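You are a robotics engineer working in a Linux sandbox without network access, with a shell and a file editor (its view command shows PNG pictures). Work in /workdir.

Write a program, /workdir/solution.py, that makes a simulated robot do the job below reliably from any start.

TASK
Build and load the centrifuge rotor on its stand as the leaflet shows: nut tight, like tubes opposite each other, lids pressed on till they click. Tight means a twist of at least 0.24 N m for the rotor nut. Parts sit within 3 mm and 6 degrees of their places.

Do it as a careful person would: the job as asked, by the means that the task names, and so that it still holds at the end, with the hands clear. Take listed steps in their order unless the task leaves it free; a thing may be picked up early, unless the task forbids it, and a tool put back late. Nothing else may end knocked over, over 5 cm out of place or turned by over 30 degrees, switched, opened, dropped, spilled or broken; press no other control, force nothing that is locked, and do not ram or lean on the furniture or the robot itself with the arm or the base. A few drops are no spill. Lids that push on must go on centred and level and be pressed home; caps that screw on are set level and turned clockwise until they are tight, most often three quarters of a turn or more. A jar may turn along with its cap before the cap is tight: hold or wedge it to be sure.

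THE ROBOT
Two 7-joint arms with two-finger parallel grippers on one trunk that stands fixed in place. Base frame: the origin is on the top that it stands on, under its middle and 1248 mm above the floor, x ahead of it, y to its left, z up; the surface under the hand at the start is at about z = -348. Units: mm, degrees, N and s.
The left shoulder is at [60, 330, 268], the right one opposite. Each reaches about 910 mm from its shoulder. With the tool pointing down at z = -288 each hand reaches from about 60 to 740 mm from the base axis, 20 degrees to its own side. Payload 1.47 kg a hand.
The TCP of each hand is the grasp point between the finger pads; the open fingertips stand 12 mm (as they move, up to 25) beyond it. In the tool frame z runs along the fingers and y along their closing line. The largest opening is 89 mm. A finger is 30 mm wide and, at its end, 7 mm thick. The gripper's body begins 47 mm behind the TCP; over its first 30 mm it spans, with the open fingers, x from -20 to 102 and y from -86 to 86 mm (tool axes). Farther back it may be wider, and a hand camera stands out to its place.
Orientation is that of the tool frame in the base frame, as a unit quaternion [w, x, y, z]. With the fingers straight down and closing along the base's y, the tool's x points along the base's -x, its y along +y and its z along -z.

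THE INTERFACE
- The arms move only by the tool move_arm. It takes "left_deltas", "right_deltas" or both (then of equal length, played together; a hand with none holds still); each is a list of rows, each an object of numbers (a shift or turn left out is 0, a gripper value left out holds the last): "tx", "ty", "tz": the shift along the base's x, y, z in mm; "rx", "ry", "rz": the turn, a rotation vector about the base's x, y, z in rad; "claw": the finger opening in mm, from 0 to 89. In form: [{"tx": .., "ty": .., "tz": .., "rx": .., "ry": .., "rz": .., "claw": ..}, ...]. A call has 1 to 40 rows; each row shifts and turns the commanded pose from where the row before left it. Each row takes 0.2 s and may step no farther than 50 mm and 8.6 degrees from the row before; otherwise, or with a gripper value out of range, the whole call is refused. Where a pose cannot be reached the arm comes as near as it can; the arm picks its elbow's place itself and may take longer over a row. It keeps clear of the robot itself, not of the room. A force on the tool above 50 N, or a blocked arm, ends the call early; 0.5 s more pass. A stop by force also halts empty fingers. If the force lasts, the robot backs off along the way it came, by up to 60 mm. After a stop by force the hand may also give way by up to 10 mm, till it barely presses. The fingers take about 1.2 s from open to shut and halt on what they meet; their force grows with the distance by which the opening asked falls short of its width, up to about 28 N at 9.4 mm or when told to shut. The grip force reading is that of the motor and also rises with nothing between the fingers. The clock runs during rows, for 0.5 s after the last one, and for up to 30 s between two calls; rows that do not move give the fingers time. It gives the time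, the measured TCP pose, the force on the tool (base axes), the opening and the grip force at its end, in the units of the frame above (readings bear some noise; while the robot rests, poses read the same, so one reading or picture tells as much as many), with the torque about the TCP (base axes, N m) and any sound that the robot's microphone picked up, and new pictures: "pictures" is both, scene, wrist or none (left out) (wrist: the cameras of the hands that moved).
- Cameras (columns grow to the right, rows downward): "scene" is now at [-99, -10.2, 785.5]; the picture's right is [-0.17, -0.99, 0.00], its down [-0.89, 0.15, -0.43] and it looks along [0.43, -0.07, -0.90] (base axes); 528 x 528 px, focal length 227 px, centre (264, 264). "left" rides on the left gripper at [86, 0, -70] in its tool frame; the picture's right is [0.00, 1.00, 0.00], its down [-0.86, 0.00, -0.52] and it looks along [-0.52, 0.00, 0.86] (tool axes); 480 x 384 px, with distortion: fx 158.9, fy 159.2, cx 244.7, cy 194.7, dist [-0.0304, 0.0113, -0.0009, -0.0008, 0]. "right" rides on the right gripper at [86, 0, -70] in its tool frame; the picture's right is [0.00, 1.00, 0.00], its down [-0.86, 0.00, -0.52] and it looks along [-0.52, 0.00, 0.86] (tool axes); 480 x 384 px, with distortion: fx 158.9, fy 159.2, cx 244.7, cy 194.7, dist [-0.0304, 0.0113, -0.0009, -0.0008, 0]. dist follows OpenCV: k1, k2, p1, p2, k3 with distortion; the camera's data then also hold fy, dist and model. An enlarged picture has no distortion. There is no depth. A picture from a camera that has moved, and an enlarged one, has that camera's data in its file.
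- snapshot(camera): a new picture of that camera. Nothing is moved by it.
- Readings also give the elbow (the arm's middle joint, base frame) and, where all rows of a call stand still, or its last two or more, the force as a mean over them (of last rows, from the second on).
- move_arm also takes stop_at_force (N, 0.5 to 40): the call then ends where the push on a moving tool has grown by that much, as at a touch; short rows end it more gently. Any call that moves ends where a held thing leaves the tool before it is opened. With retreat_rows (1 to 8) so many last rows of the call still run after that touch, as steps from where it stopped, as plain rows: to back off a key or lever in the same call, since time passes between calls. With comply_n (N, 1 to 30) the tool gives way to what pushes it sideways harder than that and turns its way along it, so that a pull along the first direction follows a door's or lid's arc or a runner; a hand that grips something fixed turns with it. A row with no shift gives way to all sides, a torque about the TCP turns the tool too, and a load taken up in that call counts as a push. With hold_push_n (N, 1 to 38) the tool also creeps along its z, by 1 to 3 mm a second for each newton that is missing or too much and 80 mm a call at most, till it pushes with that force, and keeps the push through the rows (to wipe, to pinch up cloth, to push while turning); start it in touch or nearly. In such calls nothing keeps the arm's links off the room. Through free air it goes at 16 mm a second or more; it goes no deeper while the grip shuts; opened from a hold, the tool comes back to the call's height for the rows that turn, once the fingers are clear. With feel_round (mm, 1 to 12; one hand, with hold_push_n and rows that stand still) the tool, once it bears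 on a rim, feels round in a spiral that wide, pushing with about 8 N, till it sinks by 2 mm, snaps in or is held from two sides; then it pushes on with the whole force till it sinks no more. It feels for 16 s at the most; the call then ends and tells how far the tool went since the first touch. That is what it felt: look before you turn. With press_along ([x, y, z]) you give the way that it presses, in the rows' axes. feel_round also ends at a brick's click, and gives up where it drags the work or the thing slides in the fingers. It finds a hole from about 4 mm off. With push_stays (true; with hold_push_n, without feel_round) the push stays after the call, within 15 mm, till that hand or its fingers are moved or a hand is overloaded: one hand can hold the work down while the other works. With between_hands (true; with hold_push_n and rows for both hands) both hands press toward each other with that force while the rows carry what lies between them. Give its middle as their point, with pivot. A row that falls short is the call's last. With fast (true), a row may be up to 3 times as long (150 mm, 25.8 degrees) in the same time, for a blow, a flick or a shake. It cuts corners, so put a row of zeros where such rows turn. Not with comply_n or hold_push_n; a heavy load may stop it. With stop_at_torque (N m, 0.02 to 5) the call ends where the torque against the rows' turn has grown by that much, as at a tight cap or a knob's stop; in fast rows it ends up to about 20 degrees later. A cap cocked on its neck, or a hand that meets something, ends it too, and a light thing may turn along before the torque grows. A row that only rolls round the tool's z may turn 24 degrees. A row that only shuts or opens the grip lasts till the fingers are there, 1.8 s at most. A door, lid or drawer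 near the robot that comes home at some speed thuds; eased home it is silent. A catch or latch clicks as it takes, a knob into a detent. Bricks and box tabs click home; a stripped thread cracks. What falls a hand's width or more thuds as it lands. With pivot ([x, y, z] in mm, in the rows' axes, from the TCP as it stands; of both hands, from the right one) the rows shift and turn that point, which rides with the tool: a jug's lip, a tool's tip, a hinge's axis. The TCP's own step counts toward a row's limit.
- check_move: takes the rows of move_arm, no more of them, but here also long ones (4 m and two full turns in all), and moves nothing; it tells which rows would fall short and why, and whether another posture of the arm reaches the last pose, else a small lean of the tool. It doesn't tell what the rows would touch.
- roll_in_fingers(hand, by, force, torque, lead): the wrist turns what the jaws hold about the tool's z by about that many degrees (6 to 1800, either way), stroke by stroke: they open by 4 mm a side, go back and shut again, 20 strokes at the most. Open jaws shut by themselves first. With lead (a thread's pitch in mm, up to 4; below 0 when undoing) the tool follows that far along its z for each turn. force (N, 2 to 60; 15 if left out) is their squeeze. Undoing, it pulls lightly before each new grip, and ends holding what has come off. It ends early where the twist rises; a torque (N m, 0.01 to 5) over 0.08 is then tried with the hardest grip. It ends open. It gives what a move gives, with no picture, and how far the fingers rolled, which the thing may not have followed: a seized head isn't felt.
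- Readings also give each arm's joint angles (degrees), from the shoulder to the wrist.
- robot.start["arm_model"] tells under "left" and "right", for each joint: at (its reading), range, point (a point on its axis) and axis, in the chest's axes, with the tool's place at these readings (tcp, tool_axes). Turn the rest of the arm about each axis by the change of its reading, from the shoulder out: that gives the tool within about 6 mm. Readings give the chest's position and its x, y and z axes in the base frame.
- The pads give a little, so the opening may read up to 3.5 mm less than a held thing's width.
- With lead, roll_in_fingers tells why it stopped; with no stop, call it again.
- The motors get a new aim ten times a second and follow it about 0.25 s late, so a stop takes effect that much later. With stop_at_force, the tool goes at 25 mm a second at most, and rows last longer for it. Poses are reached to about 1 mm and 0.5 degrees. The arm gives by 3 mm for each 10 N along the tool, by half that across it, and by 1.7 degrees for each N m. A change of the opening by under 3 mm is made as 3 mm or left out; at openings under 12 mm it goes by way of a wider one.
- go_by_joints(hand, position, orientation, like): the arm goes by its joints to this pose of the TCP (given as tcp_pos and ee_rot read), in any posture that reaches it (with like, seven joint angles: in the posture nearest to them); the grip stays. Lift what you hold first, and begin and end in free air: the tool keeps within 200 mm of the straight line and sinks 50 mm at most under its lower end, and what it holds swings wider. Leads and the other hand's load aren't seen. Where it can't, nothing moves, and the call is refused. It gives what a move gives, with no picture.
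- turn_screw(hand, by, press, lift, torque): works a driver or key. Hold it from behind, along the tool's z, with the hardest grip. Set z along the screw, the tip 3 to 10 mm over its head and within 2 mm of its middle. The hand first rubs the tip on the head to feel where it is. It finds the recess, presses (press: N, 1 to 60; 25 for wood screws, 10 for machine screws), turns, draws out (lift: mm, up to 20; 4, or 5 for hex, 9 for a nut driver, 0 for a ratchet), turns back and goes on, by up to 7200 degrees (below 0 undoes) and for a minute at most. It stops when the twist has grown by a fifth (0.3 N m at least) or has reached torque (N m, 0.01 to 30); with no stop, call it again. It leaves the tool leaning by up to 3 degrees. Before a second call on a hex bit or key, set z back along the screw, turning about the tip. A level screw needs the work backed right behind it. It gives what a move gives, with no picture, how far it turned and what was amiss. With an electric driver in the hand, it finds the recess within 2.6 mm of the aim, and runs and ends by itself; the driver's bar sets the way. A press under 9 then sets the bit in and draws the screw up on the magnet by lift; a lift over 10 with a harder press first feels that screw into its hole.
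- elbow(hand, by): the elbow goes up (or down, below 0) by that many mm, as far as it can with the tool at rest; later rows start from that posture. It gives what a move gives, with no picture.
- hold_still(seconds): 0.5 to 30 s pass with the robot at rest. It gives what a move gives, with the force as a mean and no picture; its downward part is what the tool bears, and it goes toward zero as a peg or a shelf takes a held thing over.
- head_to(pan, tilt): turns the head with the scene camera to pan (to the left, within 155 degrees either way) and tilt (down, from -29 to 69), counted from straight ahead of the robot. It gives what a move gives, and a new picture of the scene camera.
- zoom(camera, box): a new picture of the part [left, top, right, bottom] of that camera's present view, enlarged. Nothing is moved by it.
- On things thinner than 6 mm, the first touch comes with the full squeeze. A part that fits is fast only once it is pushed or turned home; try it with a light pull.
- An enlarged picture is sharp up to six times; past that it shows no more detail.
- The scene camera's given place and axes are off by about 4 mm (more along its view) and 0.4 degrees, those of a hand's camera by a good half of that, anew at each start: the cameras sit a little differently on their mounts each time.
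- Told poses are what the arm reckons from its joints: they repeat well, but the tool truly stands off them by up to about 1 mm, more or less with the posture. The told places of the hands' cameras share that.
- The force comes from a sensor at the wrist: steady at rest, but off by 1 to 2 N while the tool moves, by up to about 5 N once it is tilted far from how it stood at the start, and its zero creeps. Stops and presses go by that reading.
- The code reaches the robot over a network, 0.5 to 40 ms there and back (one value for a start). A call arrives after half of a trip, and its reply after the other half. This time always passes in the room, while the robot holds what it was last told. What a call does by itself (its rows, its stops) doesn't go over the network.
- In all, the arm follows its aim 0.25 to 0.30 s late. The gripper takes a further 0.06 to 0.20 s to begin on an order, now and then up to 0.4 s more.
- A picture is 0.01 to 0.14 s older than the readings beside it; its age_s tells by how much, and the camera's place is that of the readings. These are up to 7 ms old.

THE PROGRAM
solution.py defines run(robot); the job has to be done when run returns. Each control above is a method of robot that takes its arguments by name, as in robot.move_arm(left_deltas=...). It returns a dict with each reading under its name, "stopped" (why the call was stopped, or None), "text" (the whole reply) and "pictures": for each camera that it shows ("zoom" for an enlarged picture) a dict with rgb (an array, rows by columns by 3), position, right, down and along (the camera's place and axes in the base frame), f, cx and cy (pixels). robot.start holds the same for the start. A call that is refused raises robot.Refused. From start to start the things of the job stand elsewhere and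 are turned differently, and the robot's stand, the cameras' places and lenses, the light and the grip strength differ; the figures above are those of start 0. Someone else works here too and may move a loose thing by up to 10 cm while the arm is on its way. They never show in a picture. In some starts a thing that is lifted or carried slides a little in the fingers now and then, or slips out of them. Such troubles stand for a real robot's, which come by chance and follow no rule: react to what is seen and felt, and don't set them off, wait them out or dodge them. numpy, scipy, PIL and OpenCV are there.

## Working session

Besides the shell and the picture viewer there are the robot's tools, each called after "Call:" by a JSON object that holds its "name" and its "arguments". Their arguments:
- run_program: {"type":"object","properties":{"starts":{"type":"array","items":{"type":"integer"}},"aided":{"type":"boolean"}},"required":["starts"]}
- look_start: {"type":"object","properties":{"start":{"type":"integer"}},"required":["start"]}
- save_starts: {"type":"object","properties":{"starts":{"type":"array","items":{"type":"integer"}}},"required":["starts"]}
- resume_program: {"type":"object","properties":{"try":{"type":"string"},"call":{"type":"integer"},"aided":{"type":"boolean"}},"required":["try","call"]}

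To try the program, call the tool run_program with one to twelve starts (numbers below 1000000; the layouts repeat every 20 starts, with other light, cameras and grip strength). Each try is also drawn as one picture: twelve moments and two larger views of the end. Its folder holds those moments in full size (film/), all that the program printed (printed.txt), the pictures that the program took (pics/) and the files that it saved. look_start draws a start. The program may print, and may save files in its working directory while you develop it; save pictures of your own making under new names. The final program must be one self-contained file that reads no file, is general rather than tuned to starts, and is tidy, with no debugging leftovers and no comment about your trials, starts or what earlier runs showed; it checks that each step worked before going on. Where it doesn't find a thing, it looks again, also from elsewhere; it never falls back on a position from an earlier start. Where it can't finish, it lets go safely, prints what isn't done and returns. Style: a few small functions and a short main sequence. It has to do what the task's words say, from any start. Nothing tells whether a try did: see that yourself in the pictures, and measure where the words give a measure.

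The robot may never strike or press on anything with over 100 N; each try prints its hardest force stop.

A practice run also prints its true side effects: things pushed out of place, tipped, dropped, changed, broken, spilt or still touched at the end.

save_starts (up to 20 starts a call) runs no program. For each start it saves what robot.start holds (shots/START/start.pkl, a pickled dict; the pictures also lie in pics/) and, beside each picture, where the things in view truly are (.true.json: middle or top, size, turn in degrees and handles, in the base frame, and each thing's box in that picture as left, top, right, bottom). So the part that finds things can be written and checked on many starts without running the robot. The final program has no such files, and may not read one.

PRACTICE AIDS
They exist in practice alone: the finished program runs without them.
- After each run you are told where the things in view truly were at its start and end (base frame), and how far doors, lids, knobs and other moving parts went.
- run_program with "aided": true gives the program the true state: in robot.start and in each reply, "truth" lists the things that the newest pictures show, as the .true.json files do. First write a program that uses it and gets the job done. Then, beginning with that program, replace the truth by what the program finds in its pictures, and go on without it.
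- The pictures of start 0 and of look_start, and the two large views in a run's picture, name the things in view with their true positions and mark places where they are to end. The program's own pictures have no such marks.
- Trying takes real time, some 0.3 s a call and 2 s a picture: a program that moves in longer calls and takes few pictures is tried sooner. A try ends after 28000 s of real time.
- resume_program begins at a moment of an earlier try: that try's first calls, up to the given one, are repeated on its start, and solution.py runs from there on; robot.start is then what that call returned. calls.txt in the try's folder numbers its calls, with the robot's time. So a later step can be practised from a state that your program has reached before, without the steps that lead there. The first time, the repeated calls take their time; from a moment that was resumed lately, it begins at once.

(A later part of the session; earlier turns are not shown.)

```bash
cd /workdir; cat src/f_job.py
```

```text
# ---------------------------------------------------------------- picking up and putting down

LOOK_HEIGHT = 180


def grips(shape):
    """Tool poses in an upright part's frame, by yaw and lean, and how much each is disliked."""
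    yaws, leans = np.arange(0, 360, 90 if shape is YOKE else 15), np.array([0, 10, -10, 20, -20, 30, -30, 40, -40, 52])
    heights = shape.hold + finger_reach(shape.width) * np.cos(np.radians(leans)) + 15 * np.sin(np.radians(abs(leans)))
    poses = [[at(pointing_down(yaw, lean), height * Z) for lean, height in zip(leans, heights)] for yaw in yaws]
    trunnions_hidden = (shape is BUCKET) * 3 * np.cos(np.radians(yaws[:, None])) ** 2
    return np.array(poses), abs(leans) / 3 + trunnions_hidden


def best_rest(shape, grip):
    """How a part is put down from a grip: upright, else on its side. Rated 0 if neither leaves the hand room."""
    on_side = shape.resting(90) @ turn(Z, 180 - bearing(-grip[:3, 2]))
    for rest, level in ((shape.resting(0), 90 * (shape is SLIM_TUBE)), (on_side, 0)):
        centres, radii = hand_spheres(rest @ grip, shape.width)
        if (rest @ grip)[2, 2] < -0.2 and (centres[:, 2] - radii - 8 * (radii > 10)).min() > level:
            return Part(shape, rest, 1)
    return Part(shape, on_side)


def fallen_grips(part, bench):
    """Tool poses on a fallen part, in its frame; those are disliked that can't bring it nearer to upright."""
    shape, lying, reach = part.shape, part.tilt() == 90, finger_reach(part.shape.width)
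    yaws = bearing(part.pose[:3, 2]) + np.arange(0, 360, 180 if lying else 30)
    heights = [height for height in (shape.waist, shape.height / 2, shape.height / 5) if lying or height < 45]
    poses, dislike = [], []
    for height, yaw, lean in product(heights, yaws, (-35, -25, -15, 0, 15, 30)):
        tool = at(pointing_down(yaw, lean), apply(part.pose, height * Z)) @ shift(z=11 - reach)
        tip = apply(tool, [(-15, 0, reach), (15, 0, reach)])[:, 2].min()
        poses.append(inverse(part.pose) @ shift(z=max(bench + 2.5 - tip, 0)) @ tool)
        rest = best_rest(shape, poses[-1])
        dislike.append(20 + 25 * (rest.tilt() == part.tilt()) + 6 * (height != shape.waist) if rest.rating else np.inf)
    return np.array(poses), np.array(dislike)


def hand_gaps(place, tools, opening, posts):
    near = [post for post in posts if np.linalg.norm(post[:2] - tools.reshape(-1, 4, 4)[0, :2, 3]) < 330]
    return place.room.gaps(*hand_spheres(tools, opening), near)[1:].min(0, initial=50)


def seat_costs(arm, step, poses):
    """For each of the upright grips, how hard the seat is to reach with it."""
    costs, period = arm.reach_costs(arm.stand @ step.seat @ poses), int(len(poses) * step.shape.symmetry / 360) or 1
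    return np.min([np.roll(costs, by, 0) for by in range(0, len(poses), period)], 0).clip(max=80)


def choose_grip(place, part, step, ignore=()):
    """The cost, arm and grip (tool pose in the part's frame) that suit both the part's place and its seat."""
    poses, dislike = fallen_grips(part, place.room.bench) if part.tilt() else grips(part.shape)
    tools, opening = part.pose @ poses, part.shape.width + 16
    gaps = hand_gaps(place, tools, opening, place.obstacles(but=(part, *ignore)))
    loose_gaps = hand_gaps(place, tools, opening, place.furnishings())
    dislike = dislike + ((14 - gaps).clip(0) / 2) ** 2 + ((10 - loose_gaps).clip(0, 25) / 4) ** 2
    dislike += place.room.overhang(tools, CLEAR_HEIGHT).clip(max=40) / 2
    choices = []
    for arm in place.arms:
        cost = np.where(gaps > 1, dislike, np.inf) + arm.reach_costs(tools)
        if place.room.depth(part.pose) < 70:
            cost += arm.reach_costs(shift(z=place.room.bench + LOOK_HEIGHT - tools[..., 2, 3].min()) @ tools)
        if step and not part.tilt():
            cost += seat_costs(arm, step, poses)
        for tool in (tool for user, tool in place.tried if user is arm):
            cost += 12 * np.exp(-(((tools - tool) / (0.3, 0.3, 0.3, 20)) ** 2).sum((-1, -2)))
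            cost += 4 * (apart(tool, tools.reshape(-1, 4, 4)[0]) < 25)
        best = np.unravel_index(cost.argmin(), cost.shape)
        choices.append((cost[best], arm, poses[best]))
    return min(choices, key=lambda choice: choice[0])


def approach(place, arm, part, grip):
    """Brings the open hand over the part, looking twice on the way, and returns the part as last seen."""
    shape, tool = part.shape, part.pose @ grip
    rise = max(post[3] for post in part.posts()) + 40 - tool[2, 3]
    arm.travel(tool, max(place.room.bench + LOOK_HEIGHT - tool[2, 3], rise))
    place.observe(arm.look(part.middle(), 170))
    if not place.near(part, 8):
        raise Setback(f"the {shape.name} is not where it was")
    arm.glide(shift(z=rise) @ tool, stop_at_force=8)
    view = arm.look(part.middle(), max(shape.radius + 45, 0.7 * shape.height * bool(part.tilt())))
    view.blockers += place.fixtures() + [(shift(x, y, top), [cylinder(r, -60, 0)]) for x, y, r, top in place.rack]
    seen, *flipped = (view.settle(shape, end) for end in part.ends())
    seen = likeliest([seen, *(other for other in flipped if other.evidence > 1.3 * seen.evidence)])
    place.forget(place.near(part))
    if seen.rating < (0.6 if part.tilt() else 1) * LIKELY:
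        raise Setback(f"the {shape.name} is not where it was")
    place.loose.append(seen)
    tool = aligned(seen.pose, part.pose, 0 if part.tilt() else shape.symmetry) @ grip
    if max(angle(tool[:3, i], (part.pose @ grip)[:3, i]) for i in (1, 2)) > 8:
        raise Setback(f"the {shape.name} is turned")
    arm.glide(shift(z=rise - 12) @ tool, stop_at_force=8)
    if arm.lower(tool) > 4:
        raise Setback(f"something is in the way of the fingers at the {shape.name}")
    return seen


def make_room(place, part, step, cost):
    """Moves the part's nearest neighbour to a free spot if its neighbours make the grip much harder."""
    neighbours = [other for other in place.near(part, 150)
                  if other in place.known(*KIT) and other is not part and other.shape is not SLIM_TUBE]
    if cost > 25 and neighbours and choose_grip(place, part, step, neighbours)[0] < cost - 25:
        nearest = min(neighbours, key=lambda other: np.linalg.norm(other.middle() - part.middle()))
        set_down(place, fetch(place, [nearest]))
        raise Setback(f"there was no room round the {part.shape.name}")


def fetch(place, parts, step=None):
    """Picks up the handiest of the parts, for the step or just to move it, and returns the arm that holds it."""
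    choices = [(*choose_grip(place, part, step), part) for part in parts]
    cost, arm, grip, part = min(choices, key=lambda choice: choice[0])
    shape = part.shape
    if step:
        make_room(place, part, step, cost)
    if not np.isfinite(cost):
        place.forget([part])
        raise Setback(f"the {shape.name} is out of reach")
    place.tried.append((arm, part.pose @ grip))
    place.use(arm).claw(shape.width + 16)
    arm.source = approach(place, arm, part, grip)
    place.take(arm.source)
    arm.claw(0)
    if not -4.5 - 5 * bool(part.tilt()) < arm.opening - shape.width < 4.5:
        arm.release(shape)
        raise Setback(f"the fingers missed the {shape.name}")
    held = inverse(arm.pose) @ arm.source.pose
    arm.held = Part(shape, shift(y=-held[1, 3]) @ held)
    arm.glide(shift(z=70) @ arm.pose, step=10)
    return arm


def look_at_held(arm):
    """Measures how the part sits between the fingers, where it may have slid."""
    shape, pose = arm.held.shape, arm.pose @ arm.held.pose
    view = arm.look(apply(pose, 0.65 * shape.height * Z), max(shape.radius + 22, 0.7 * shape.height))
    pinch = apply(inverse(pose), apply(arm.pose, 12 * Z))[2]
    pivot = frame(np.column_stack([np.cross(arm.pose[:3, 1], pose[:3, 2]), arm.pose[:3, 1], pose[:3, 2]]),
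                  apply(pose, pinch * Z))
    spin = 4 * bool(shape.symmetry)
    fits = [view.fit(shape, pose, (2.5, 2.5, 2, 0.3, 0.7, spin), pivot)]
    fits += [view.fit(shape, pivot @ turn(Y, swing) @ inverse(pivot) @ pose, (6, 2, 12, askew, 12, spin), pivot)
             for swing, askew in ((0, 0.3), (20, 2), (-20, 2))]
    shares = np.array([view.support(shape, fit)[0] for fit in fits]) / (1, 1.07, 1.3, 1.3)
    if shares.max() > LIKELY:
        seen = view.rated(shape, fits[shares.argmax()])
        if shape is BUCKET and (spun := view.spun(shape, seen.pose, 30)).evidence > 1.04 * seen.evidence:
            seen = spun
        arm.held = Part(shape, inverse(arm.pose) @ seen.pose, shares.max())


def put_down(place, arm, pose, posts=()):
    """Stands or lays the held part at the pose and lets go."""
    shape = arm.held.shape
    arm.travel(pose @ inverse(arm.held.pose), CLEAR_HEIGHT, posts)
    look_at_held(arm)
    tool = pose @ inverse(arm.held.pose)
    arm.glide(shift(z=CLEAR_HEIGHT) @ tool)
    if arm.lower(shift(z=-5) @ tool) > 13:
        raise Setback(f"something is in the way of the {shape.name}")
    place.loose.append(Part(shape, pose, 1))
    arm.release(shape)


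def set_down(place, arm):
    """Puts the held part on a free spot of the bench: upright, or else lying so that it can be stood up next."""
    shape, grip, posts = arm.held.shape, inverse(arm.held.pose), place.obstacles() + place.furnishings()
    rest, (spots, dislike) = best_rest(shape, grip), place.free_spots(arm.pose)
    poses = np.array([[shift(*spot) @ turn(Z, yaw) @ rest.pose for yaw in range(0, 360, 30)] for spot in spots])
    costs = dislike[:, None] + arm.reach_costs(poses @ grip, posts)
    if rest.tilt():
        righting = [at(pointing_down(bearing(pose[:3, 2]), -30), apply(pose, shape.waist * Z) + 15 * Z)
                    for pose in poses.reshape(-1, 4, 4)]
        costs += arm.reach_costs(np.reshape(righting, poses.shape), posts).clip(max=100)
    pose = poses.reshape(-1, 4, 4)[costs.argmin()]
    try:
        put_down(place, arm, pose, posts)
    except Setback:
        place.snags.append((*Part(shape, pose).middle()[:2], 45, place.room.bench + 90))
        raise


def empty_hand(place, arm):
    """Puts the held part on a free spot or back where it was; failing that, lowers it till it bears and lets go."""
    if arm.held and arm.held.shape not in (YOKE, SLIM_TUBE):
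        with suppress(Setback):
            set_down(place, arm)
    if arm.held:
        with suppress(Setback):
            put_down(place, arm, arm.source.pose)
    if arm.held:
        arm.lower(at(arm.pose, [*arm.pose[:2, 3], place.room.bench]))
        arm.release(arm.held.shape)


# ---------------------------------------------------------------- the job

HOVER = 178
ATTEMPTS = 14
NUT_TORQUE = 0.35
NUT_PITCH = 1.25


@dataclass(eq=False)
class Step:
    """A part to be put on an earlier one (or the stand), at `offset` in that one's frame.

    `proud` is how far above its place it comes to rest before it is screwed or pressed home.
    `put` is where it has been put, in the stand's frame.
    """
    shape: Shape
    base: "Step" = None
    offset: np.ndarray = None
    proud: float = 0
    put: np.ndarray = None

    @property
    def seat(self):
        if self.put is not None:
            return self.put
        return self.base.seat @ self.offset if self.base else np.eye(4)


def leaflet():
    """The leaflet's steps in their order; like adapters and tubes go into opposite buckets."""
    stand = Step(STAND)
    yoke, nut = Step(YOKE, stand, shift(z=84)), Step(NUT, stand, shift(z=112), proud=7.5)
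    buckets = [Step(BUCKET, yoke, turn(Z, 90 * i) @ shift(71.5, 0, -54)) for i in (0, 2, 1, 3)]
    adapters = [Step(shape, bucket, shift(z=4))
                for shape, bucket in zip(2 * [SLIM_ADAPTER] + 2 * [WIDE_ADAPTER], buckets)]
    tubes = [Step(shape, adapter, shift(z=5)) for shape, adapter in zip(2 * [SLIM_TUBE] + 2 * [WIDE_TUBE], adapters)]
    lids = [Step(LID, bucket, shift(z=82), proud=3) for bucket in buckets]
    return [yoke, nut, *buckets, *adapters, *tubes, *lids]


def measure(place, arm, step, spread):
    """A part of the rotor as the hand camera sees it from where the hand is."""
    shape, pose = step.shape, arm.stand @ step.seat
    view = arm.look(apply(pose, 0.8 * shape.height * Z), shape.radius + 30)
    view.blockers += place.fixtures(but=step)
    if arm.held:
        view.blockers.append((arm.pose @ arm.held.pose, arm.held.shape.bulk))
    pose = view.fit(shape, pose, (*spread, 0, 0, 2 * bool(shape.symmetry)))
    return Part(shape, pose, view.support(shape, pose)[0])


def hover(place, arm, step):
    """Carries the part to above its seat and returns its goal as the hand camera sees it."""
    seat, shape = arm.stand @ step.seat, step.shape
    tools = np.array([seat @ turn(Z, yaw) @ inverse(arm.held.pose) for yaw in range(0, 360, shape.symmetry or 15)])
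    others = [post for post in place.obstacles() if np.linalg.norm(post[:2] - seat[:2, 3]) > 60]
    backed = np.array([shift(*(35 * np.cross(tool[:3, 1], Z))) @ tool for tool in tools])
    cramped = ((12 - hand_gaps(place, tools, arm.opening, others)).clip(0) / 2) ** 2
    arm.travel(arm.easiest(backed, cramped + arm.reach_costs(tools)), HOVER - step.seat[2, 3])
    look_at_held(arm)
    base = measure(place, arm, step.base, (5, 5, 0.7))
    if base.rating < LIKELY:
        empty_hand(place, arm)
        place.refind_rotor(arm)
        raise Setback(f"the {base.shape.name} is not where it was")
    return aligned(base.pose @ step.offset, arm.pose @ arm.held.pose, shape.symmetry)


def lower_into_seat(arm, step, goal):
    """Lowers the part till it bears and tells whether it is so deep in its seat that it can be let go."""
    tool, entry = goal @ inverse(arm.held.pose), step.base.shape.height - step.offset[2, 3]
    arm.glide(shift(z=HOVER - step.seat[2, 3]) @ tool)
    for height in (entry + 12, entry + 4, step.proud - 6):
        if arm.lower(shift(z=height) @ tool, force=8) > 2:
            break
    slack = 6.5 if entry - step.proud > 12 else 3
    if step.shape is not SLIM_TUBE and step.proud + slack < arm.pose[2, 3] - tool[2, 3] < entry + 2:
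        arm.rows([{}] * 10, hold_push_n=10, feel_round=3, press_along=[0, 0, -1])
    return arm.pose[2, 3] - tool[2, 3] < step.proud + slack and apart(arm.pose, tool) < 6.5


def insert(place, arm, step):
    """Puts the held part in its seat, pushing a lid on, and lets go."""
    for _ in range(3):
        goal = hover(place, arm, step)
        step.put = inverse(arm.stand) @ goal
        for hand in place.arms:
            hand.clicked = False
        if lower_into_seat(arm, step, goal):
            if step.shape is LID:
                arm.press_till_click()
            return arm.release(step.shape)
        step.put = None
    raise Setback(f"the {step.shape.name} doesn't go in")


def deliver(place, step):
    """Brings a part to the step's seat, or a fallen one nearer to being upright. One left on the rotor goes first."""
    place.search(step.shape, place.active.stand @ step.seat)
    parts = place.known(step.shape)
    arm = fetch(place, [part for part in parts if place.on_rotor(part)] or parts, step)
    if arm.source.tilt() and (step.shape is not SLIM_TUBE or best_rest(SLIM_TUBE, inverse(arm.held.pose)).tilt()):
        set_down(place, arm)
    else:
        insert(place, arm, step)


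def check_seat(place, step, proud):
    """Makes sure that the part sits in its seat, at most `proud` too high, and notes just where."""
    arm, shape, seat = place.active, step.shape, place.active.stand @ step.seat
    arm.claw(OPEN)
    for turns in ((), (0, 45, -45, 180), (90, -90, 135, -135)):
        if turns:
            arm.inspect(apply(seat, shape.height * Z), 100, 230, turns)
        seen = measure(place, arm, step, (4, 4, 6 + proud))
        if seen.rating > SURE and seen.pose[2, 3] - seat[2, 3] < proud + 2.5:
            step.put = inverse(arm.stand) @ at(seen.pose, [*seen.pose[:2, 3], seat[2, 3]])
            return
    step.put = None
    if seen.rating > SURE:
        place.loose.append(seen)
    raise Setback(f"the {shape.name} doesn't sit in its place")


def reach_for(place, step):
    """Brings an open hand, pointing straight down, round the part that rests on its seat. Returns the arm."""
    shape, choices = step.shape, []
    for arm in place.arms:
        spot = apply(arm.stand @ step.seat, (step.proud + shape.hold + finger_reach(shape.width + 12)) * Z)
        tools = np.array([at(pointing_down(yaw), spot) for yaw in range(0, 360, 30)])
        costs = arm.reach_costs(tools) + 20 * (arm is not place.active)
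        choices.append((costs.min(), arm, tools[costs.argmin()]))
    _, arm, tool = min(choices, key=lambda choice: choice[0])
    place.use(arm).travel(tool, 40)
    arm.claw(shape.width + 12)
    if arm.lower(tool) > 4:
        raise Setback(f"something is in the way of the fingers at the {shape.name}")
    return arm


def tighten(place, step):
    """Screws the nut down till the wrist feels the twist asked for."""
    arm = reach_for(place, step)
    for _ in range(5):
        reply = arm.note(arm.robot.roll_in_fingers(hand=arm.side, by=1080, torque=NUT_TORQUE, lead=NUT_PITCH))
        if "rose to the torque asked for" in reply["text"]:
            return arm.release(NUT)
    raise Setback("the nut doesn't come tight")


def press_home(place, step):
    """Takes a fresh grip on a lid that hasn't clicked and pushes again; failing that, it counts as a loose part."""
    arm = reach_for(place, step)
    arm.claw(0)
    arm.press_till_click()
    arm.release(LID)
    if not arm.clicked:
        place.loose.append(Part(LID, arm.stand @ step.seat @ shift(z=step.proud), 1))
        step.put = None
        raise Setback("the lid doesn't click")


def secure(place, step):
    """Checks the part that was put in its seat, and screws or presses it home."""
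    if step.shape is not LID or not place.active.clicked:
        check_seat(place, step, step.proud)
    if step.shape is LID and not place.active.clicked:
        press_home(place, step)
    if step.shape is NUT:
        tighten(place, step)
        check_seat(place, step, 0)
    place.built.append(step)


def complete(place, step):
    """Does a step, trying again after each setback."""
    for _ in range(ATTEMPTS):
        try:
            if step.put is None:
                empty_hand(place, place.active)
                deliver(place, step)
            if step.put is not None:
                return secure(place, step)
        except (Setback, place.active.robot.Refused) as setback:
            print(f"Trying again: {setback}.")
            step.put = None if place.active.held else step.put
    raise Defeat(f"the {step.shape.name} could not be put in its place")


def run(robot):
    steps, place = leaflet(), None
    try:
        place = Workplace(robot)
        place.take_bearings()
        place.survey()
        for step in steps:
            complete(place, step)
    except (Defeat, Setback, robot.Refused) as trouble:
        left = [step.shape.name for step in steps if not place or step not in place.built]
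        print(f"Not finished: {trouble}. Still to be put on the rotor: {', '.join(left)}.")
    for arm in place.arms if place else ():
        with suppress(Setback, robot.Refused):
            empty_hand(place, arm)
            arm.park()
```

```bash
cd /workdir; cat src/b_view.py
```

```text
# ---------------------------------------------------------------- the parts' shapes

def cylinder(radius, foot, top):
    return np.array([-radius, -radius, foot, radius, radius, top, 1.0])


def block(xs, ys, zs):
    return np.array([min(xs), min(ys), min(zs), max(xs), max(ys), max(zs), 0.0])


def yoke_solids():
    """A square plate with a hub, and four forks whose prongs have a notch for the buckets' trunnions."""
    prongs = [((s * a, s * b), (t * 26.5, t * 35), (0, top))
              for s in (-1, 1) for t in (-1, 1) for a, b, top in ((36, 65.5, 16), (65.5, 77.5, 8), (77.5, 87, 16))]
    return [block((-36, 36), (-36, 36), (0, 16)), cylinder(18, 16, 28),
            *(block(x, y, z) for x, y, z in prongs), *(block(y, x, z) for x, y, z in prongs)]


def finger_solids(opening):
    """The fingers and the gripper's body, in the tool frame."""
    tip, pad = finger_reach(opening), opening / 2
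    fingers = [block((-17, 17), (s * (pad - 1), s * (pad + thick)), (-50, tip - back))
               for s in (-1, 1) for thick, back in ((9, -1), (17, 8), (48, 38))]
    return [*fingers, block((-30, 30), (-55, 55), (-150, -46))]


@dataclass(eq=False)
class Shape:
    """A kind of part: what it looks like and how it is held.

    `rings` are further edges, `cones` pairs of circles that bound a cone and `paint` circles of the
    part's colour; each circle is given as (radius, height).
    `hold` is the height of the fingertips in a grip and `width` the opening there. `waist` is the
    height at which it is taken when it has fallen over.
    """
    name: str
    height: float
    radius: float
    solids: list
    clear: list = ()
    rings: list = ()
    cones: list = ()
    colour: str = ""
    paint: list = ()
    symmetry: float = 0
    width: float = 0
    hold: float = 0
    waist: float = 0
    bore: float = 0

    @property
    def bulk(self):
        return [*self.solids, *self.clear]

    def resting(self, tilt):
        """Its pose on the plane z = 0, tipped toward x by 0, 90 or 180 degrees, with its middle over the origin."""
        return shift(z=self.radius if tilt == 90 else self.height / 2) @ turn(Y, tilt) @ shift(z=-self.height / 2)


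STAND = Shape("stand", 128, 85, [cylinder(85, 0, 12.7), cylinder(16, 13, 84), block((-7, 7), (-7, 7), (84, 104)),
                                 cylinder(4, 110, 126.7)],
              rings=[(3, 128)], colour="dark", paint=[(70, 13)], symmetry=90)
YOKE = Shape("yoke", 28, 94, yoke_solids(), colour="dark", paint=[(33, 16), (14, 28)], symmetry=90, width=72, hold=3)
NUT = Shape("nut", 20, 17, [cylinder(17, 4, 20), cylinder(11.2, 0, 4)], rings=[(4.2, 20), (5.1, 0)],
            colour="red", paint=[(14, 20), (17, 12)], width=34, hold=4, waist=21)
BUCKET = Shape("bucket", 88, 24, [cylinder(24, 3, 88), *(block((-4, 4), (24 * s, 36 * s), (64, 72)) for s in (-1, 1))],
               rings=[(20.7, 87.5), (21, 0)],
               colour="dark", paint=[(18, 87.7)], symmetry=180, width=48, hold=74.5, waist=32)
SLIM_ADAPTER = Shape("slim adapter", 96, 20, [cylinder(20, 1.5, 96)], rings=[(10.2, 96), (8.7, 94.5), (18.6, 0)],
                     colour="blue", paint=[(17, 96), (20, 70), (20, 20)], width=40, hold=86.5, waist=68, bore=8.7)
WIDE_ADAPTER = Shape("wide adapter", 96, 20, [cylinder(20, 1.5, 96)], rings=[(16.2, 96), (14.7, 94.5), (18.6, 0)],
                     colour="yellow", paint=[(18, 96), (20, 70), (20, 20)], width=40, hold=86.5, waist=68, bore=14.7)
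SLIM_TUBE = Shape("slim tube", 119, 11, [cylinder(11, 108.5, 117.7)], clear=[cylinder(8, 17, 108)],
                  rings=[(10, 119), (7.2, 81)], cones=[((3, 0), (8, 17))],
                  colour="blue", paint=[(9, 119), (3, 119), (11, 113)], width=22, hold=103, waist=113)
WIDE_TUBE = Shape("wide tube", 115, 17, [cylinder(17, 104.3, 113.7)], clear=[cylinder(14, 0.8, 104)], rings=[(16, 115)],
                  colour="yellow", paint=[(15, 115), (6, 115), (17, 109)], width=34, hold=99, waist=109)
LID = Shape("lid", 53, 27, [cylinder(27, 0, 8.8)], clear=[cylinder(25.5, 8.8, 50)], rings=[(22.4, 8.8), (23, 53)],
            colour="teal", paint=[(27, 5)], width=51, hold=28, waist=36)
KIT = {YOKE: 1, NUT: 1, BUCKET: 4, SLIM_ADAPTER: 2, WIDE_ADAPTER: 2, SLIM_TUBE: 2, WIDE_TUBE: 2, LID: 4}
LIKELY, SURE = 0.25, 0.35
RACK_FLOOR = 5
CELL = 1.6


@dataclass(eq=False)
class Part:
    """A shape at a pose, and how well a picture bore it out: as a share, and weighed by the edges in view."""
    shape: Shape
    pose: np.ndarray
    rating: float = 0
    evidence: float = 0

    def middle(self):
        return apply(self.pose, self.shape.height / 2 * Z)

    def ends(self):
        """Its pose, and that with top and foot swapped."""
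        return [self.pose] + [self.pose @ shift(z=self.shape.height) @ turn(Y, 180)] * (self.shape is not YOKE)

    def tilt(self):
        """0 if it stands upright, 90 if it lies on its side and 180 if it stands on its head."""
        return 90 * round(angle(self.pose[:3, 2], Z) / 90)

    def posts(self):
        """Upright cylinders (x, y, radius, top) that cover the part."""
        found, slant = [], np.hypot(*self.pose[:2, 2])
        for solid in self.shape.bulk:
            middle, half = (solid[3:5] + solid[:2]) / 2, (solid[3:5] - solid[:2]) / 2
            radius = half[0] if solid[6] else np.hypot(*half)
            for height in np.linspace(solid[5], solid[2], 5):
                x, y, z = apply(self.pose, [*middle, height])
                found.append((x, y, radius, z + radius * slant))
        return found[::5] if self.pose[2, 2] > 0.99 else found


def likeliest(parts):
    return max(parts, key=lambda part: part.evidence)


def line(start, end, spacing=3):
    """Points along a line, each followed by the line's direction."""
    start, end = np.array(start, float), np.array(end, float)
    count = int(np.linalg.norm(end - start) / spacing) + 1
    points = start + (np.arange(count)[:, None] + 0.5) / count * (end - start)
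    return np.hstack([points, np.tile(unit(end - start), (count, 1))])


def ring(radius, height):
    """Points round a circle about z, each followed by the circle's direction there."""
    a = np.linspace(0, 2 * np.pi, int(np.clip(2.5 * radius, 20, 100)), endpoint=False)
    return np.column_stack([radius * np.cos(a), radius * np.sin(a), height + 0 * a, -np.sin(a), np.cos(a), 0 * a])


@cache
def creases(shape):
    """Points (and directions) along the edges that don't depend on where the shape is seen from."""
    found = [ring(*r) for r in shape.rings]
    for solid in shape.bulk:
        if solid[6]:
            found += [ring(solid[3], solid[2]), ring(solid[3], solid[5])]
        else:
            corners = list(product(*solid[:6].reshape(2, 3).T))
            found += [line(corners[i], corners[i | bit], 4) for i in range(8) for bit in (1, 2, 4) if not i & bit]
    return np.vstack(found)


def outline(shape, eye):
    """The edges of a shape that can be seen from `eye`, in the shape's frame."""
    found, distance = [creases(shape)], np.hypot(*eye[:2])
    cylinders = [((solid[3], solid[2]), (solid[3], solid[5])) for solid in shape.bulk if solid[6]]
    for (r0, z0), (r1, z1) in [*cylinders, *shape.cones]:
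        radius = r0 + (r1 - r0) * (eye[2] - z0) / (z1 - z0)
        if distance > abs(radius):
            for a in np.radians(bearing(eye)) + np.arccos(radius / distance) * np.array([-1, 1]):
                found.append(line((r0 * np.cos(a), r0 * np.sin(a), z0), (r1 * np.cos(a), r1 * np.sin(a), z1)))
    edges = np.vstack(found)
    return edges[~hidden(edges[:, :3], eye, shape.solids)]


def paint_facing(shape, eye):
    points = np.vstack([ring(*circle)[:, :3] for circle in shape.paint])
    return points[~hidden(points, eye, shape.solids)]


@cache
def footprints(shape, yaw):
    """Top views of the shape as it lies on its side: of all of it, and of its coloured body."""
    reach, back = int((shape.height / 2 + 28) / CELL), inverse(turn(Z, yaw) @ shape.resting(90))
    grid = np.pad(CELL * np.mgrid[-reach:reach + 1, -reach:reach + 1].T, ((0, 0), (0, 0), (0, 1)))
    covered = [hidden(apply(back, grid.reshape(-1, 3)), apply(back, 1e4 * Z), solids).reshape(grid.shape[:2])
               for solids in (shape.bulk, shape.solids)]
    return [gaussian_filter(cover / cover.sum(), 2).astype(np.float32) for cover in covered]


def hidden(points, eye, solids):
    """Which points have one of the solids between them and the eye."""
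    if not len(solids):
        return np.zeros(len(points), bool)
    solids, way = np.array(solids)[:, None], unit(eye - points) + 1e-9
    a, b = (solids[..., :3] - points) / way, (solids[..., 3:6] - points) / way
    enter, leave = np.minimum(a, b).max(2).clip(0), np.maximum(a, b).min(2)
    flat = (way[:, :2] ** 2).sum(1)
    nearest = -(points[:, :2] * way[:, :2]).sum(1) / flat
    half = np.sqrt((nearest ** 2 - ((points[:, :2] ** 2).sum(1) - solids[..., 3] ** 2) / flat).clip(0))
    half = np.where(solids[..., 6], half, np.inf)
    return (np.minimum(leave, nearest + half) - np.maximum(enter, nearest - half) > 1).any(0)


# ---------------------------------------------------------------- pictures

def camera_pose(picture):
    return frame(np.column_stack([picture[name] for name in ("right", "down", "along")]), picture["position"])


def zoom_box(camera, lens, size, point, radius):
    """The part of a camera's view that shows what lies within `radius` of the point."""
    (f, cx, cy), (x, y, z) = lens, apply(inverse(camera), point)
    half = np.array(size) / size[1] * np.clip(f * radius / z, size[1] / 12, size[1] / 2)
    middle = np.clip([cx + f * x / z, cy + f * y / z], half, size - half)
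    return [*(middle - half).tolist(), *(middle + half).tolist()]


def sample(image, pixels):
    pixels = pixels.astype(np.float32)
    return cv2.remap(image, pixels[..., 0], pixels[..., 1], cv2.INTER_LINEAR, borderMode=cv2.BORDER_REPLICATE)


def ramp(value, none, full):
    return ((value - none) / (full - none)).clip(0, 1)


def colour_maps(tone):
    """How far each pixel has each of the parts' colours, taking the picture's bright half as white."""
    light = tone.mean(2)
    r, g, b = np.moveaxis(tone - np.median(tone[light > np.median(light)], axis=0), 2, 0)
    grey = ramp(np.abs(b - g), 0.3, 0.2) * ramp(np.abs(r - g), 0.35, 0.25)
    return {"red": ramp(r - g, 0.25, 0.45) * ramp(g - b, 0.45, 0.3), "blue": ramp(b - g, 0.22, 0.36),
            "yellow": ramp(g - b, 0.35, 0.55), "teal": ramp(g - r - np.abs(b - g), 0.04, 0.16),
            "dark": ramp(g, -0.35, -0.7) * grey}


class View:
    """An undistorted picture, its camera, and the solids known to stand in the line of sight."""

    def __init__(self, picture, correction=np.eye(4)):
        self.told = camera_pose(picture)
        self.pose = self.told @ correction
        self.f, self.centre = picture["f"], np.array([picture["cx"], picture["cy"]]) - 0.5
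        self.size = np.array(picture["rgb"].shape[1::-1])
        self.tone = cv2.GaussianBlur(picture["rgb"].astype(np.float32), (0, 0), 0.8)
        steps = np.linalg.norm(self.tone[:, 2:] - self.tone[:, :-2], axis=2) / 2
        self.noise = max(0.45, 1.3 * np.median(steps))
        self.colours, self.blockers = colour_maps(np.log(self.tone + 12)), []

    def project(self, points):
        local = apply(inverse(self.pose), points)
        return self.centre + self.f * local[..., :2] / local[..., 2:].clip(1)

    def within(self, pixels):
        return ((pixels > 3) & (pixels < self.size - 4)).all(-1)

    def shows(self, points):
        """Which points are in the picture and not behind a blocker."""
        seen = self.within(self.project(points))
        for pose, solids in self.blockers:
            back = inverse(pose)
            seen &= ~hidden(apply(back, points), apply(back, self.pose[:3, 3]), solids)
        return seen

    def edges(self, shape, pose):
        """The visible edge points of a shape at a pose, their pixels and the edges' normals there."""
        eye = apply(inverse(pose), self.pose[:3, 3])
        edges = outline(shape, eye)
        edges = edges[self.shows(apply(pose, edges[:, :3]))]
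        points = apply(pose, edges[:, :3])
        pixels = self.project(points)
        along = self.project(apply(pose, edges[:, :3] + 0.1 * edges[:, 3:])) - pixels
        return points, pixels, unit(along[:, ::-1] * [1, -1])

    def contrast(self, pixels, normals, reach):
        """Edge strength at each pixel offset from -reach to reach along the normals."""
        lines = pixels[:, None] + np.arange(-reach - 1, reach + 2)[:, None] * normals[:, None]
        along = (normals[:, ::-1] * [1, -1])[:, None]
        tone = sum(sample(self.tone, lines + k * along) for k in (-2, 0, 2)) / 3
        return np.linalg.norm(tone[:, 2:] - tone[:, :-2], axis=2) / 2

    def ridges(self, pixels, normals, reach):
        """As `contrast`, but from 0 to 1 and only where the strength peaks."""
        strength = self.contrast(pixels, normals, reach + 3)
        peak = (strength[:, 3:-3] - (strength[:, :-6] + strength[:, 6:]) / 4 - 0.5 * self.noise).clip(0)
        sharpness = (strength / maximum_filter1d(strength + 1e-9, 3))[:, 3:-3]
        return peak / (peak + 1.5 * self.noise) * sharpness ** 2

    def offsets(self, pixels, normals):
        """How far along the normals the nearest real edges lie, and how much to trust each."""
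        strength = self.contrast(pixels, normals, 3)
        before, here, after = strength[:, :-2], strength[:, 1:-1], strength[:, 2:]
        trust = ((here >= before) & (here > after)) * (1 - 1.5 * self.noise / (here + 1e-9)).clip(0)
        fine = np.arange(-2, 3) + (after - before) / (4 * here - 2 * before - 2 * after).clip(1e-9)
        best = np.arange(len(pixels)), (trust / (1 + fine ** 2)).argmax(1)
        return fine[best].clip(-3, 3), trust[best]

    def support(self, shape, pose):
        """The share of a shape's visible edges that the picture bears out, and their number."""
        _, pixels, normals = self.edges(shape, pose)
        if len(pixels) < 12:
            return 0, 0
        offsets, trust = self.offsets(pixels, normals)
        return (trust * np.exp(-offsets ** 2 / 2)).mean(), len(pixels)

    def fit(self, shape, pose, spread, pivot=None):
        """Moves a shape onto its edges in the picture.

        `spread` bounds the search: three shifts and three turns, in the axes of the frame `pivot`.
        """
        pivot = shift(*pose[:3, 3]) if pivot is None else pivot
        spread, moved = np.array(spread, float), np.zeros(6)

        def placed(values):
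            return pivot @ twist(values * spread) @ inverse(pivot) @ pose

        for scale in (1, 0.3, 0, 0, 0):
            now = placed(moved)
            points, pixels, normals = self.edges(shape, now)
            if len(points) < 12:
                break
            nudged = [apply(placed(moved + nudge) @ inverse(now), points) for nudge in 0.01 * np.eye(6)]
            rates = np.array([((self.project(p) - pixels) * normals).sum(1) / 0.01 for p in nudged])
            if scale:
                moved += scale * self.search(pixels, normals, scale * rates)
            else:
                offsets, trust = self.offsets(pixels, normals)
                weighted = rates * trust / (1 + (offsets / 0.7) ** 2)
                moved += np.linalg.solve(weighted @ rates.T + 4 * np.eye(6), weighted @ offsets - 4 * moved)
        return placed(moved)

    def search(self, pixels, normals, rates):
        """The mix of motions (each from -1 to 1) that brings the most points onto edges."""
        reach = int(min(np.linalg.norm(rates, axis=0).max() * 1.3, 90)) + 3
        ridges, rows = self.ridges(pixels, normals, reach), np.arange(len(pixels))
        random = np.random.default_rng(0)
        best, width = np.zeros((1, 6)), 1
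        for slack in (1 + reach // 14, 1 + reach // 28, 1, 0):
            eased = gaussian_filter1d(maximum_filter1d(ridges, 2 * slack + 1), 0.5 + slack / 2)
            tries = np.vstack([best, best[np.arange(1500) % len(best)] + random.uniform(-width, width, (1500, 6))])
            tries *= np.abs(rates).max(1) > 1e-6
            scores = eased[rows, (tries @ rates + reach + 0.5).astype(int).clip(0, 2 * reach)].mean(1)
            best, width = tries[np.argsort(0.02 * (tries ** 2).sum(1) - scores)[:20]], width * 0.3
        return best[0]

    def painted(self, shape, pose):
        """The share of a shape's paint that has its colour in the picture; less if much is out of sight."""
        points = apply(pose, paint_facing(shape, apply(inverse(pose), self.pose[:3, 3])))
        if not len(points):
            return 0.7
        seen = self.shows(points)
        shares = sample(self.colours[shape.colour], self.project(points)[None])[0]
        return (shares * seen).sum() / max(seen.sum(), 0.8 * len(points))

    def ground(self, z, cell):
        """A square grid of points at that z, in the middle of the view."""
        depth = (z - self.pose[2, 3]) / self.pose[2, 2]
        grid = cell * np.mgrid[-200:200, -200:200].T + apply(self.pose, depth * Z)[:2]
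        return np.dstack([grid, np.full(grid.shape[:2], z)])

    def spots(self, shape, foot, tilt=0):
        """Places where the colours suggest that the shape stands on that z, best first."""
        (radius, height), rest = shape.paint[0], shift(z=foot) @ shape.resting(tilt)
        z = apply(rest, height * Z)[2]
        cell = max(radius / 8, (z - self.pose[2, 3]) / self.pose[2, 2] * self.size[0] / self.f / 500)
        ground = self.ground(z, cell)
        pixels = self.project(ground)
        colour = sample(self.colours[shape.colour], pixels) * self.within(pixels)
        distance = np.hypot(*np.mgrid[-20:21, -20:21])
        inner, outer = (np.abs(distance - r / cell) < 0.8 for r in (radius, 1.4 * radius + 4))
        match = cv2.filter2D(colour, -1, inner / inner.sum() - outer / outer.sum())
        peaks = (match > (0.1 if shape is LID else 0.35)) & (match == maximum_filter(match, 9))
        order = np.argsort(-match[peaks] * self.shows(ground[peaks]))[:KIT.get(shape, 1) + 3]
        return [Part(shape, shift(*place[:2]) @ rest, rating)
                for place, rating in zip(ground[peaks][order], match[peaks][order])]

    def lying_spots(self, shape, bench):
        """Places where its colour, and streaks of light and shade along it, suggest that the shape lies on its side."""
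        ground, eye = self.ground(bench + shape.radius, CELL), self.pose[:3, 3]
        pixels, behind = self.project(ground), eye + (ground - eye) * (eye[2] - bench) / (eye[2] - ground[0, 0, 2])
        seen = minimum_filter(self.shows(behind.reshape(-1, 3)).reshape(ground.shape[:2]), 9)
        down, across = np.gradient(sample(self.tone, pixels), axis=(0, 1))
        grain = ((down - 1j * across) ** 2).sum(2)
        grain = seen * grain / (np.abs(grain) + 12 * self.noise ** 2)
        colour = seen * sample(self.colours[shape.colour], pixels)
        yaws, matches = np.arange(0, 360, 10), []
        for yaw in yaws:
            whole, body = footprints(shape, yaw)
            streaks = cv2.filter2D((grain * np.exp(-2j * np.radians(yaw))).real, -1, whole)
            patch = cv2.filter2D(colour, -1, body - gaussian_filter(body, 8)).clip(0)
            matches.append(streaks if shape is BUCKET else patch * (0.3 + streaks))
        match, best = np.max(matches, 0), yaws[np.argmax(matches, 0)]
        peaks = seen & (match > 0.01) & (match == maximum_filter(match, 15))
        return [Part(shape, shift(*place[:2], bench) @ turn(Z, yaw) @ shape.resting(90))
                for _, yaw, *place in sorted(zip(-match[peaks], best[peaks], *ground[peaks].T))[:4]]

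    def bore_match(self, shape, pose):
        """From 1 to -1: whether the end that a lying adapter shows has a dark bore just if it is its top."""
        eye = apply(inverse(pose), self.pose[:3, 3])
        end, sign = (shape.height, 1) if eye[2] > shape.height / 2 else (0, -1)
        if not shape.bore or Part(shape, pose).tilt() != 90 or angle(unit(eye - end * Z), sign * Z) > 81:
            return 0
        inner, outer = (apply(pose, ring(radius, end)[:, :3]) for radius in (shape.bore / 2, shape.radius - 2.5))
        middle, rim = (np.median(sample(self.tone, self.project(points)[None]).sum(2)) for points in (inner, outer))
        return sign * (2 * ramp(middle / rim, 0.92, 0.72) - 1) * self.shows(inner).mean()

    def rated(self, shape, pose):
        share, count = self.support(shape, pose)
        rating = share * self.painted(shape, pose)
        return Part(shape, pose, rating, (rating - 0.15) * count * (1 + self.bore_match(shape, pose) / 2))

    def settle(self, shape, pose, reach=7, rise=0):
        """The best fit of a resting shape within `reach` of a pose, whichever way it is turned about its axis.

        With `rise` it may rest that much higher, or askew, as on top of another thing.
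        """
        if shape is YOKE:
            spread = 7, 7, 1 + rise, rise / 2, rise / 2, 10
            return likeliest(self.rated(shape, self.fit(shape, pose @ turn(Z, a), spread)) for a in range(0, 90, 15))
        lying = Part(shape, pose).tilt() == 90
        pivot = at(turn(Z, bearing(pose[:3, 2])), Part(shape, pose).middle())
        turns = (0, 1.5 + rise, 9) if lying else (rise / 2, rise / 2, 0)
        part = self.rated(shape, self.fit(shape, pose, (reach, reach, 1 + rise, *turns), pivot))
        if shape.symmetry and part.rating > 0.4 * LIKELY:
            return self.spun(shape, part.pose, shape.symmetry / 2)
        return part

    def spun(self, shape, pose, reach):
        """The best fit of a shape that may be turned about its axis by up to `reach` either way."""
        pose = likeliest(self.rated(shape, pose @ turn(Z, a)) for a in np.arange(-reach, reach, 2.5)).pose
        return self.rated(shape, self.fit(shape, pose, (1, 1, 1, 0, 0, 2), pose @ shift(z=shape.height / 2)))

    def covers(self, part, other):
        """Whether `other` appears where the picture is already explained by `part`."""
        eye, back = self.pose[:3, 3], inverse(part.pose)
        beyond = eye + 3 * (apply(other.pose, other.shape.paint[0][1] * Z) - eye)
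        return (part.shape.colour == other.shape.colour
                and hidden(apply(back, [beyond]), apply(back, eye), part.shape.solids)[0])

    def refutes(self, part, others):
        """Whether the picture has a clear view of the part's place and shows no such part there."""
        eye, paint = self.pose[:3, 3], apply(part.pose, ring(*part.shape.paint[0])[:, :3])
        if not self.shows(paint).all() or part.shape is LID and angle(unit(eye - part.middle()), Z) < 25:
            return False
        for other in others:
            back = inverse(other.pose)
            if other is not part and hidden(apply(back, paint), apply(back, eye), other.shape.solids).any():
                return False
        return self.rated(part.shape, self.fit(part.shape, part.pose, (5, 5, 1, 0, 0, 4))).rating < 0.6 * LIKELY
```

```bash
cd /workdir; cat runs/033_start302/printed.txt | head -40; echo; cat runs/033_start308/printed.txt | head -40; ls runs/033_start302 runs/033_start302/pics | head -80; wc -l runs/033_start302/calls.txt runs/033_start308/calls.txt; cat fake.py; cat mk.sh; ls dev
```

```text
Trying again: the nut slipped out of the fingers.
Trying again: the nut is out of reach.
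Trying again: the nut is out of reach.
Trying again: the nut is out of reach.
Trying again: the nut is out of reach.
Trying again: the nut is out of reach.
Trying again: the nut is out of reach.
Trying again: the nut is out of reach.
Trying again: the nut is out of reach.
Trying again: the nut is out of reach.
Trying again: the nut is out of reach.
Trying again: the nut is out of reach.
Trying again: the nut is out of reach.
Trying again: the nut is out of reach.
Not finished: the nut could not be put in its place. Still to be put on the rotor: nut, bucket, bucket, bucket, bucket, slim adapter, slim adapter, wide adapter, wide adapter, slim tube, slim tube, wide tube, wide tube, lid, lid, lid, lid.

Trying again: the bucket is turned.
Trying again: the bucket is turned.
Trying again: the slim adapter slipped out of the fingers.
Trying again: the slim adapter slipped out of the fingers.
Trying again: the right hand was stopped: stopped in row 1 (right hand): the force on the tool changed by as much as was asked; the commanded pose now lies on the row's line, as far along as the tool got.
Trying again: the right hand was stopped: stopped in row 1 (right hand): the force on the tool changed by as much as was asked; the commanded pose now lies on the row's line, as far along as the tool got.
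Trying again: the right hand was stopped: stopped in row 1 (right hand): the force on the tool changed by as much as was asked; the commanded pose now lies on the row's line, as far along as the tool got.
Trying again: the right hand was stopped: stopped in row 2 (right hand): the force on the tool changed by as much as was asked; the commanded pose now lies on the row's line, as far along as the tool got.
Trying again: the right hand was stopped: stopped in row 3 (right hand): the force on the tool changed by as much as was asked; the commanded pose now lies on the row's line, as far along as the tool got.
Trying again: the right hand was stopped: stopped in row 3 (right hand): the force on the tool changed by as much as was asked; the commanded pose now lies on the row's line, as far along as the tool got.
Trying again: the right hand was stopped: stopped in row 3 (right hand): the force on the tool changed by as much as was asked; the commanded pose now lies on the row's line, as far along as the tool got.
Trying again: the right hand was stopped: stopped in row 1 (right hand): the force on the tool changed by as much as was asked; the commanded pose now lies on the row's line, as far along as the tool got.
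Trying again: something is in the way of the fingers at the slim adapter.
Trying again: something is in the way of the fingers at the slim adapter.
Trying again: the right hand was stopped: stopped in row 3 (right hand): the force on the tool changed by as much as was asked; the commanded pose now lies on the row's line, as far along as the tool got.
Trying again: something is in the way of the fingers at the slim adapter.
Trying again: something is in the way of the fingers at the slim adapter.
Not finished: the slim adapter could not be put in its place. Still to be put on the rotor: slim adapter, wide adapter, wide adapter, slim tube, slim tube, wide tube, wide tube, lid, lid, lid, lid.
runs/033_start302:
calls.txt
film
film.png
pics
printed.txt
solution.py

runs/033_start302/pics:
000_left.json
000_left.png
000_right.json
000_right.png
000_scene.json
000_scene.png
001_zoom.json
001_zoom.png
013_zoom.json
013_zoom.png
020_zoom.json
020_zoom.png
028_zoom.json
028_zoom.png
036_zoom.json
036_zoom.png
045_zoom.json
045_zoom.png
055_zoom.json
055_zoom.png
068_zoom.json
068_zoom.png
075_zoom.json
075_zoom.png
083_zoom.json
083_zoom.png
092_zoom.json
092_zoom.png
100_zoom.json
100_zoom.png
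111_zoom.json
111_zoom.png
118_zoom.json
118_zoom.png
123_zoom.json
123_zoom.png
128_zoom.json
128_zoom.png
132_zoom.json
132_zoom.png
140_zoom.json
140_zoom.png
145_zoom.json
145_zoom.png
150_zoom.json
150_zoom.png
157_zoom.json
157_zoom.png
168_zoom.json
168_zoom.png
171_zoom.json
171_zoom.png
185_zoom.json
185_zoom.png
186_zoom.json
186_zoom.png
195_zoom.json
195_zoom.png
207_zoom.json
207_zoom.png
210_zoom.json
210_zoom.png
228_zoom.json
228_zoom.png
235_zoom.json
235_zoom.png
242_zoom.json
242_zoom.png
250_zoom.json
250_zoom.png
259_zoom.json
  473 runs/033_start302/calls.txt
  706 runs/033_start308/calls.txt
 1179 total
"""offline kinematic stand-in, built from a saved run state"""
from core import *
import core,pickle
np.set_printoptions(suppress=True,precision=0,linewidth=200)
class Fake:
    class Refused(Exception): pass
    def __init__(s,start): s.start=start; s.st=dict(start); s.ch={x:Chain(start,x) for x in('left','right')}; s.n=0; s.gap=99; s.path=[]
    def put(s,side,pose,q):
        x,y,z,w=Rotation.from_matrix(pose[:3,:3]).as_quat(); s.st.update({side+'_ee_rot':[w,x,y,z],side+'_tcp_pos':pose[:3,3].copy(),side+'_joint angles':np.degrees(q),'stopped':None})
        a=s.arms[side]; Q=np.linspace(getattr(s,'q'+side,a.joints),q,6); setattr(s,'q'+side,q); s.gap=min(s.gap,a.room.gaps(*hand_spheres(a.chain.forward(Q)[0],OPEN)).min(),a.room.gaps(*a.chain.forearm_spheres(Q)).min()); s.path.append((side,q)); return dict(s.st)
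    def go_by_joints(s,hand,position,orientation,like):
        s.n+=1; w,x,y,z=orientation; return s.put(hand,frame(Rotation.from_quat([x,y,z,w]).as_matrix(),position),np.radians(like))
    def move_arm(s,**k):
        side='left' if 'left_deltas' in k else 'right'; a=s.arms[side]; P=a.pose.copy(); q=a.joints
        for r in k[side+'_deltas']:
            if 'tx' not in r: continue
            P[:3,3]+=[r['tx'],r['ty'],r['tz']]; P[:3,:3]=Rotation.from_rotvec([r['rx'],r['ry'],r['rz']]).as_matrix()@P[:3,:3]
            (q,),(ok,)=a.chain.solve(P,[q])
            s.put(side,P if ok else a.chain.forward(q[None])[0][0],q)
        return dict(s.st,stopped=None)
def load(run,i):
    d=pickle.load(open(f'runs/{run}/state{i}.pkl','rb')); rb=Fake(d['start']); s=Workplace.__new__(Workplace)
    s.arms=[Arm(rb,x) for x in('left','right')]; rb.arms={a.side:a for a in s.arms}
    s.room=Room(**d['room']); s.stand=d['stand']; s.rack=d['rack']; s.tried=[]; s.snags=[]; s.sites=d['sites']; s.active=s.arms[d['active']]
    for a,x in zip(s.arms,d['arms']): a.correction,a.stand,a.mount,a.lens,a.size=x; a.room=s.room
    if hasattr(s,'link'): s.link()
    steps=leaflet(); names={x.name:x for x in KIT}; s.loose=[Part(names[n],p,r) for n,p,r in d['loose']]; s.built=steps[:i]
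    for st,seat in zip(steps,d['seats']): st.put=seat
    return rb,s,steps
#!/bin/bash
# mk.sh [rundir step] : dev build, optionally resuming
cd /workdir
if [ -n "$1" ]; then echo "_RESUME=('$1',$2,${3:-99})" > dev/resume.py; python3 -c "import pickle;print('resume call',pickle.load(open('$1/state$2.pkl','rb'))['n'])"; else echo "" > dev/resume.py; fi
python3 build.py dev/rec.py dev/resume.py dev/trace.py $EXTRA && python3 -c "import solution"
askew.py
collect.py
droptest.py
emptyseat.py
exp1.py
inject.py
ondrop.py
probe.py
rec.py
resume.py
trace.py
under.py
```

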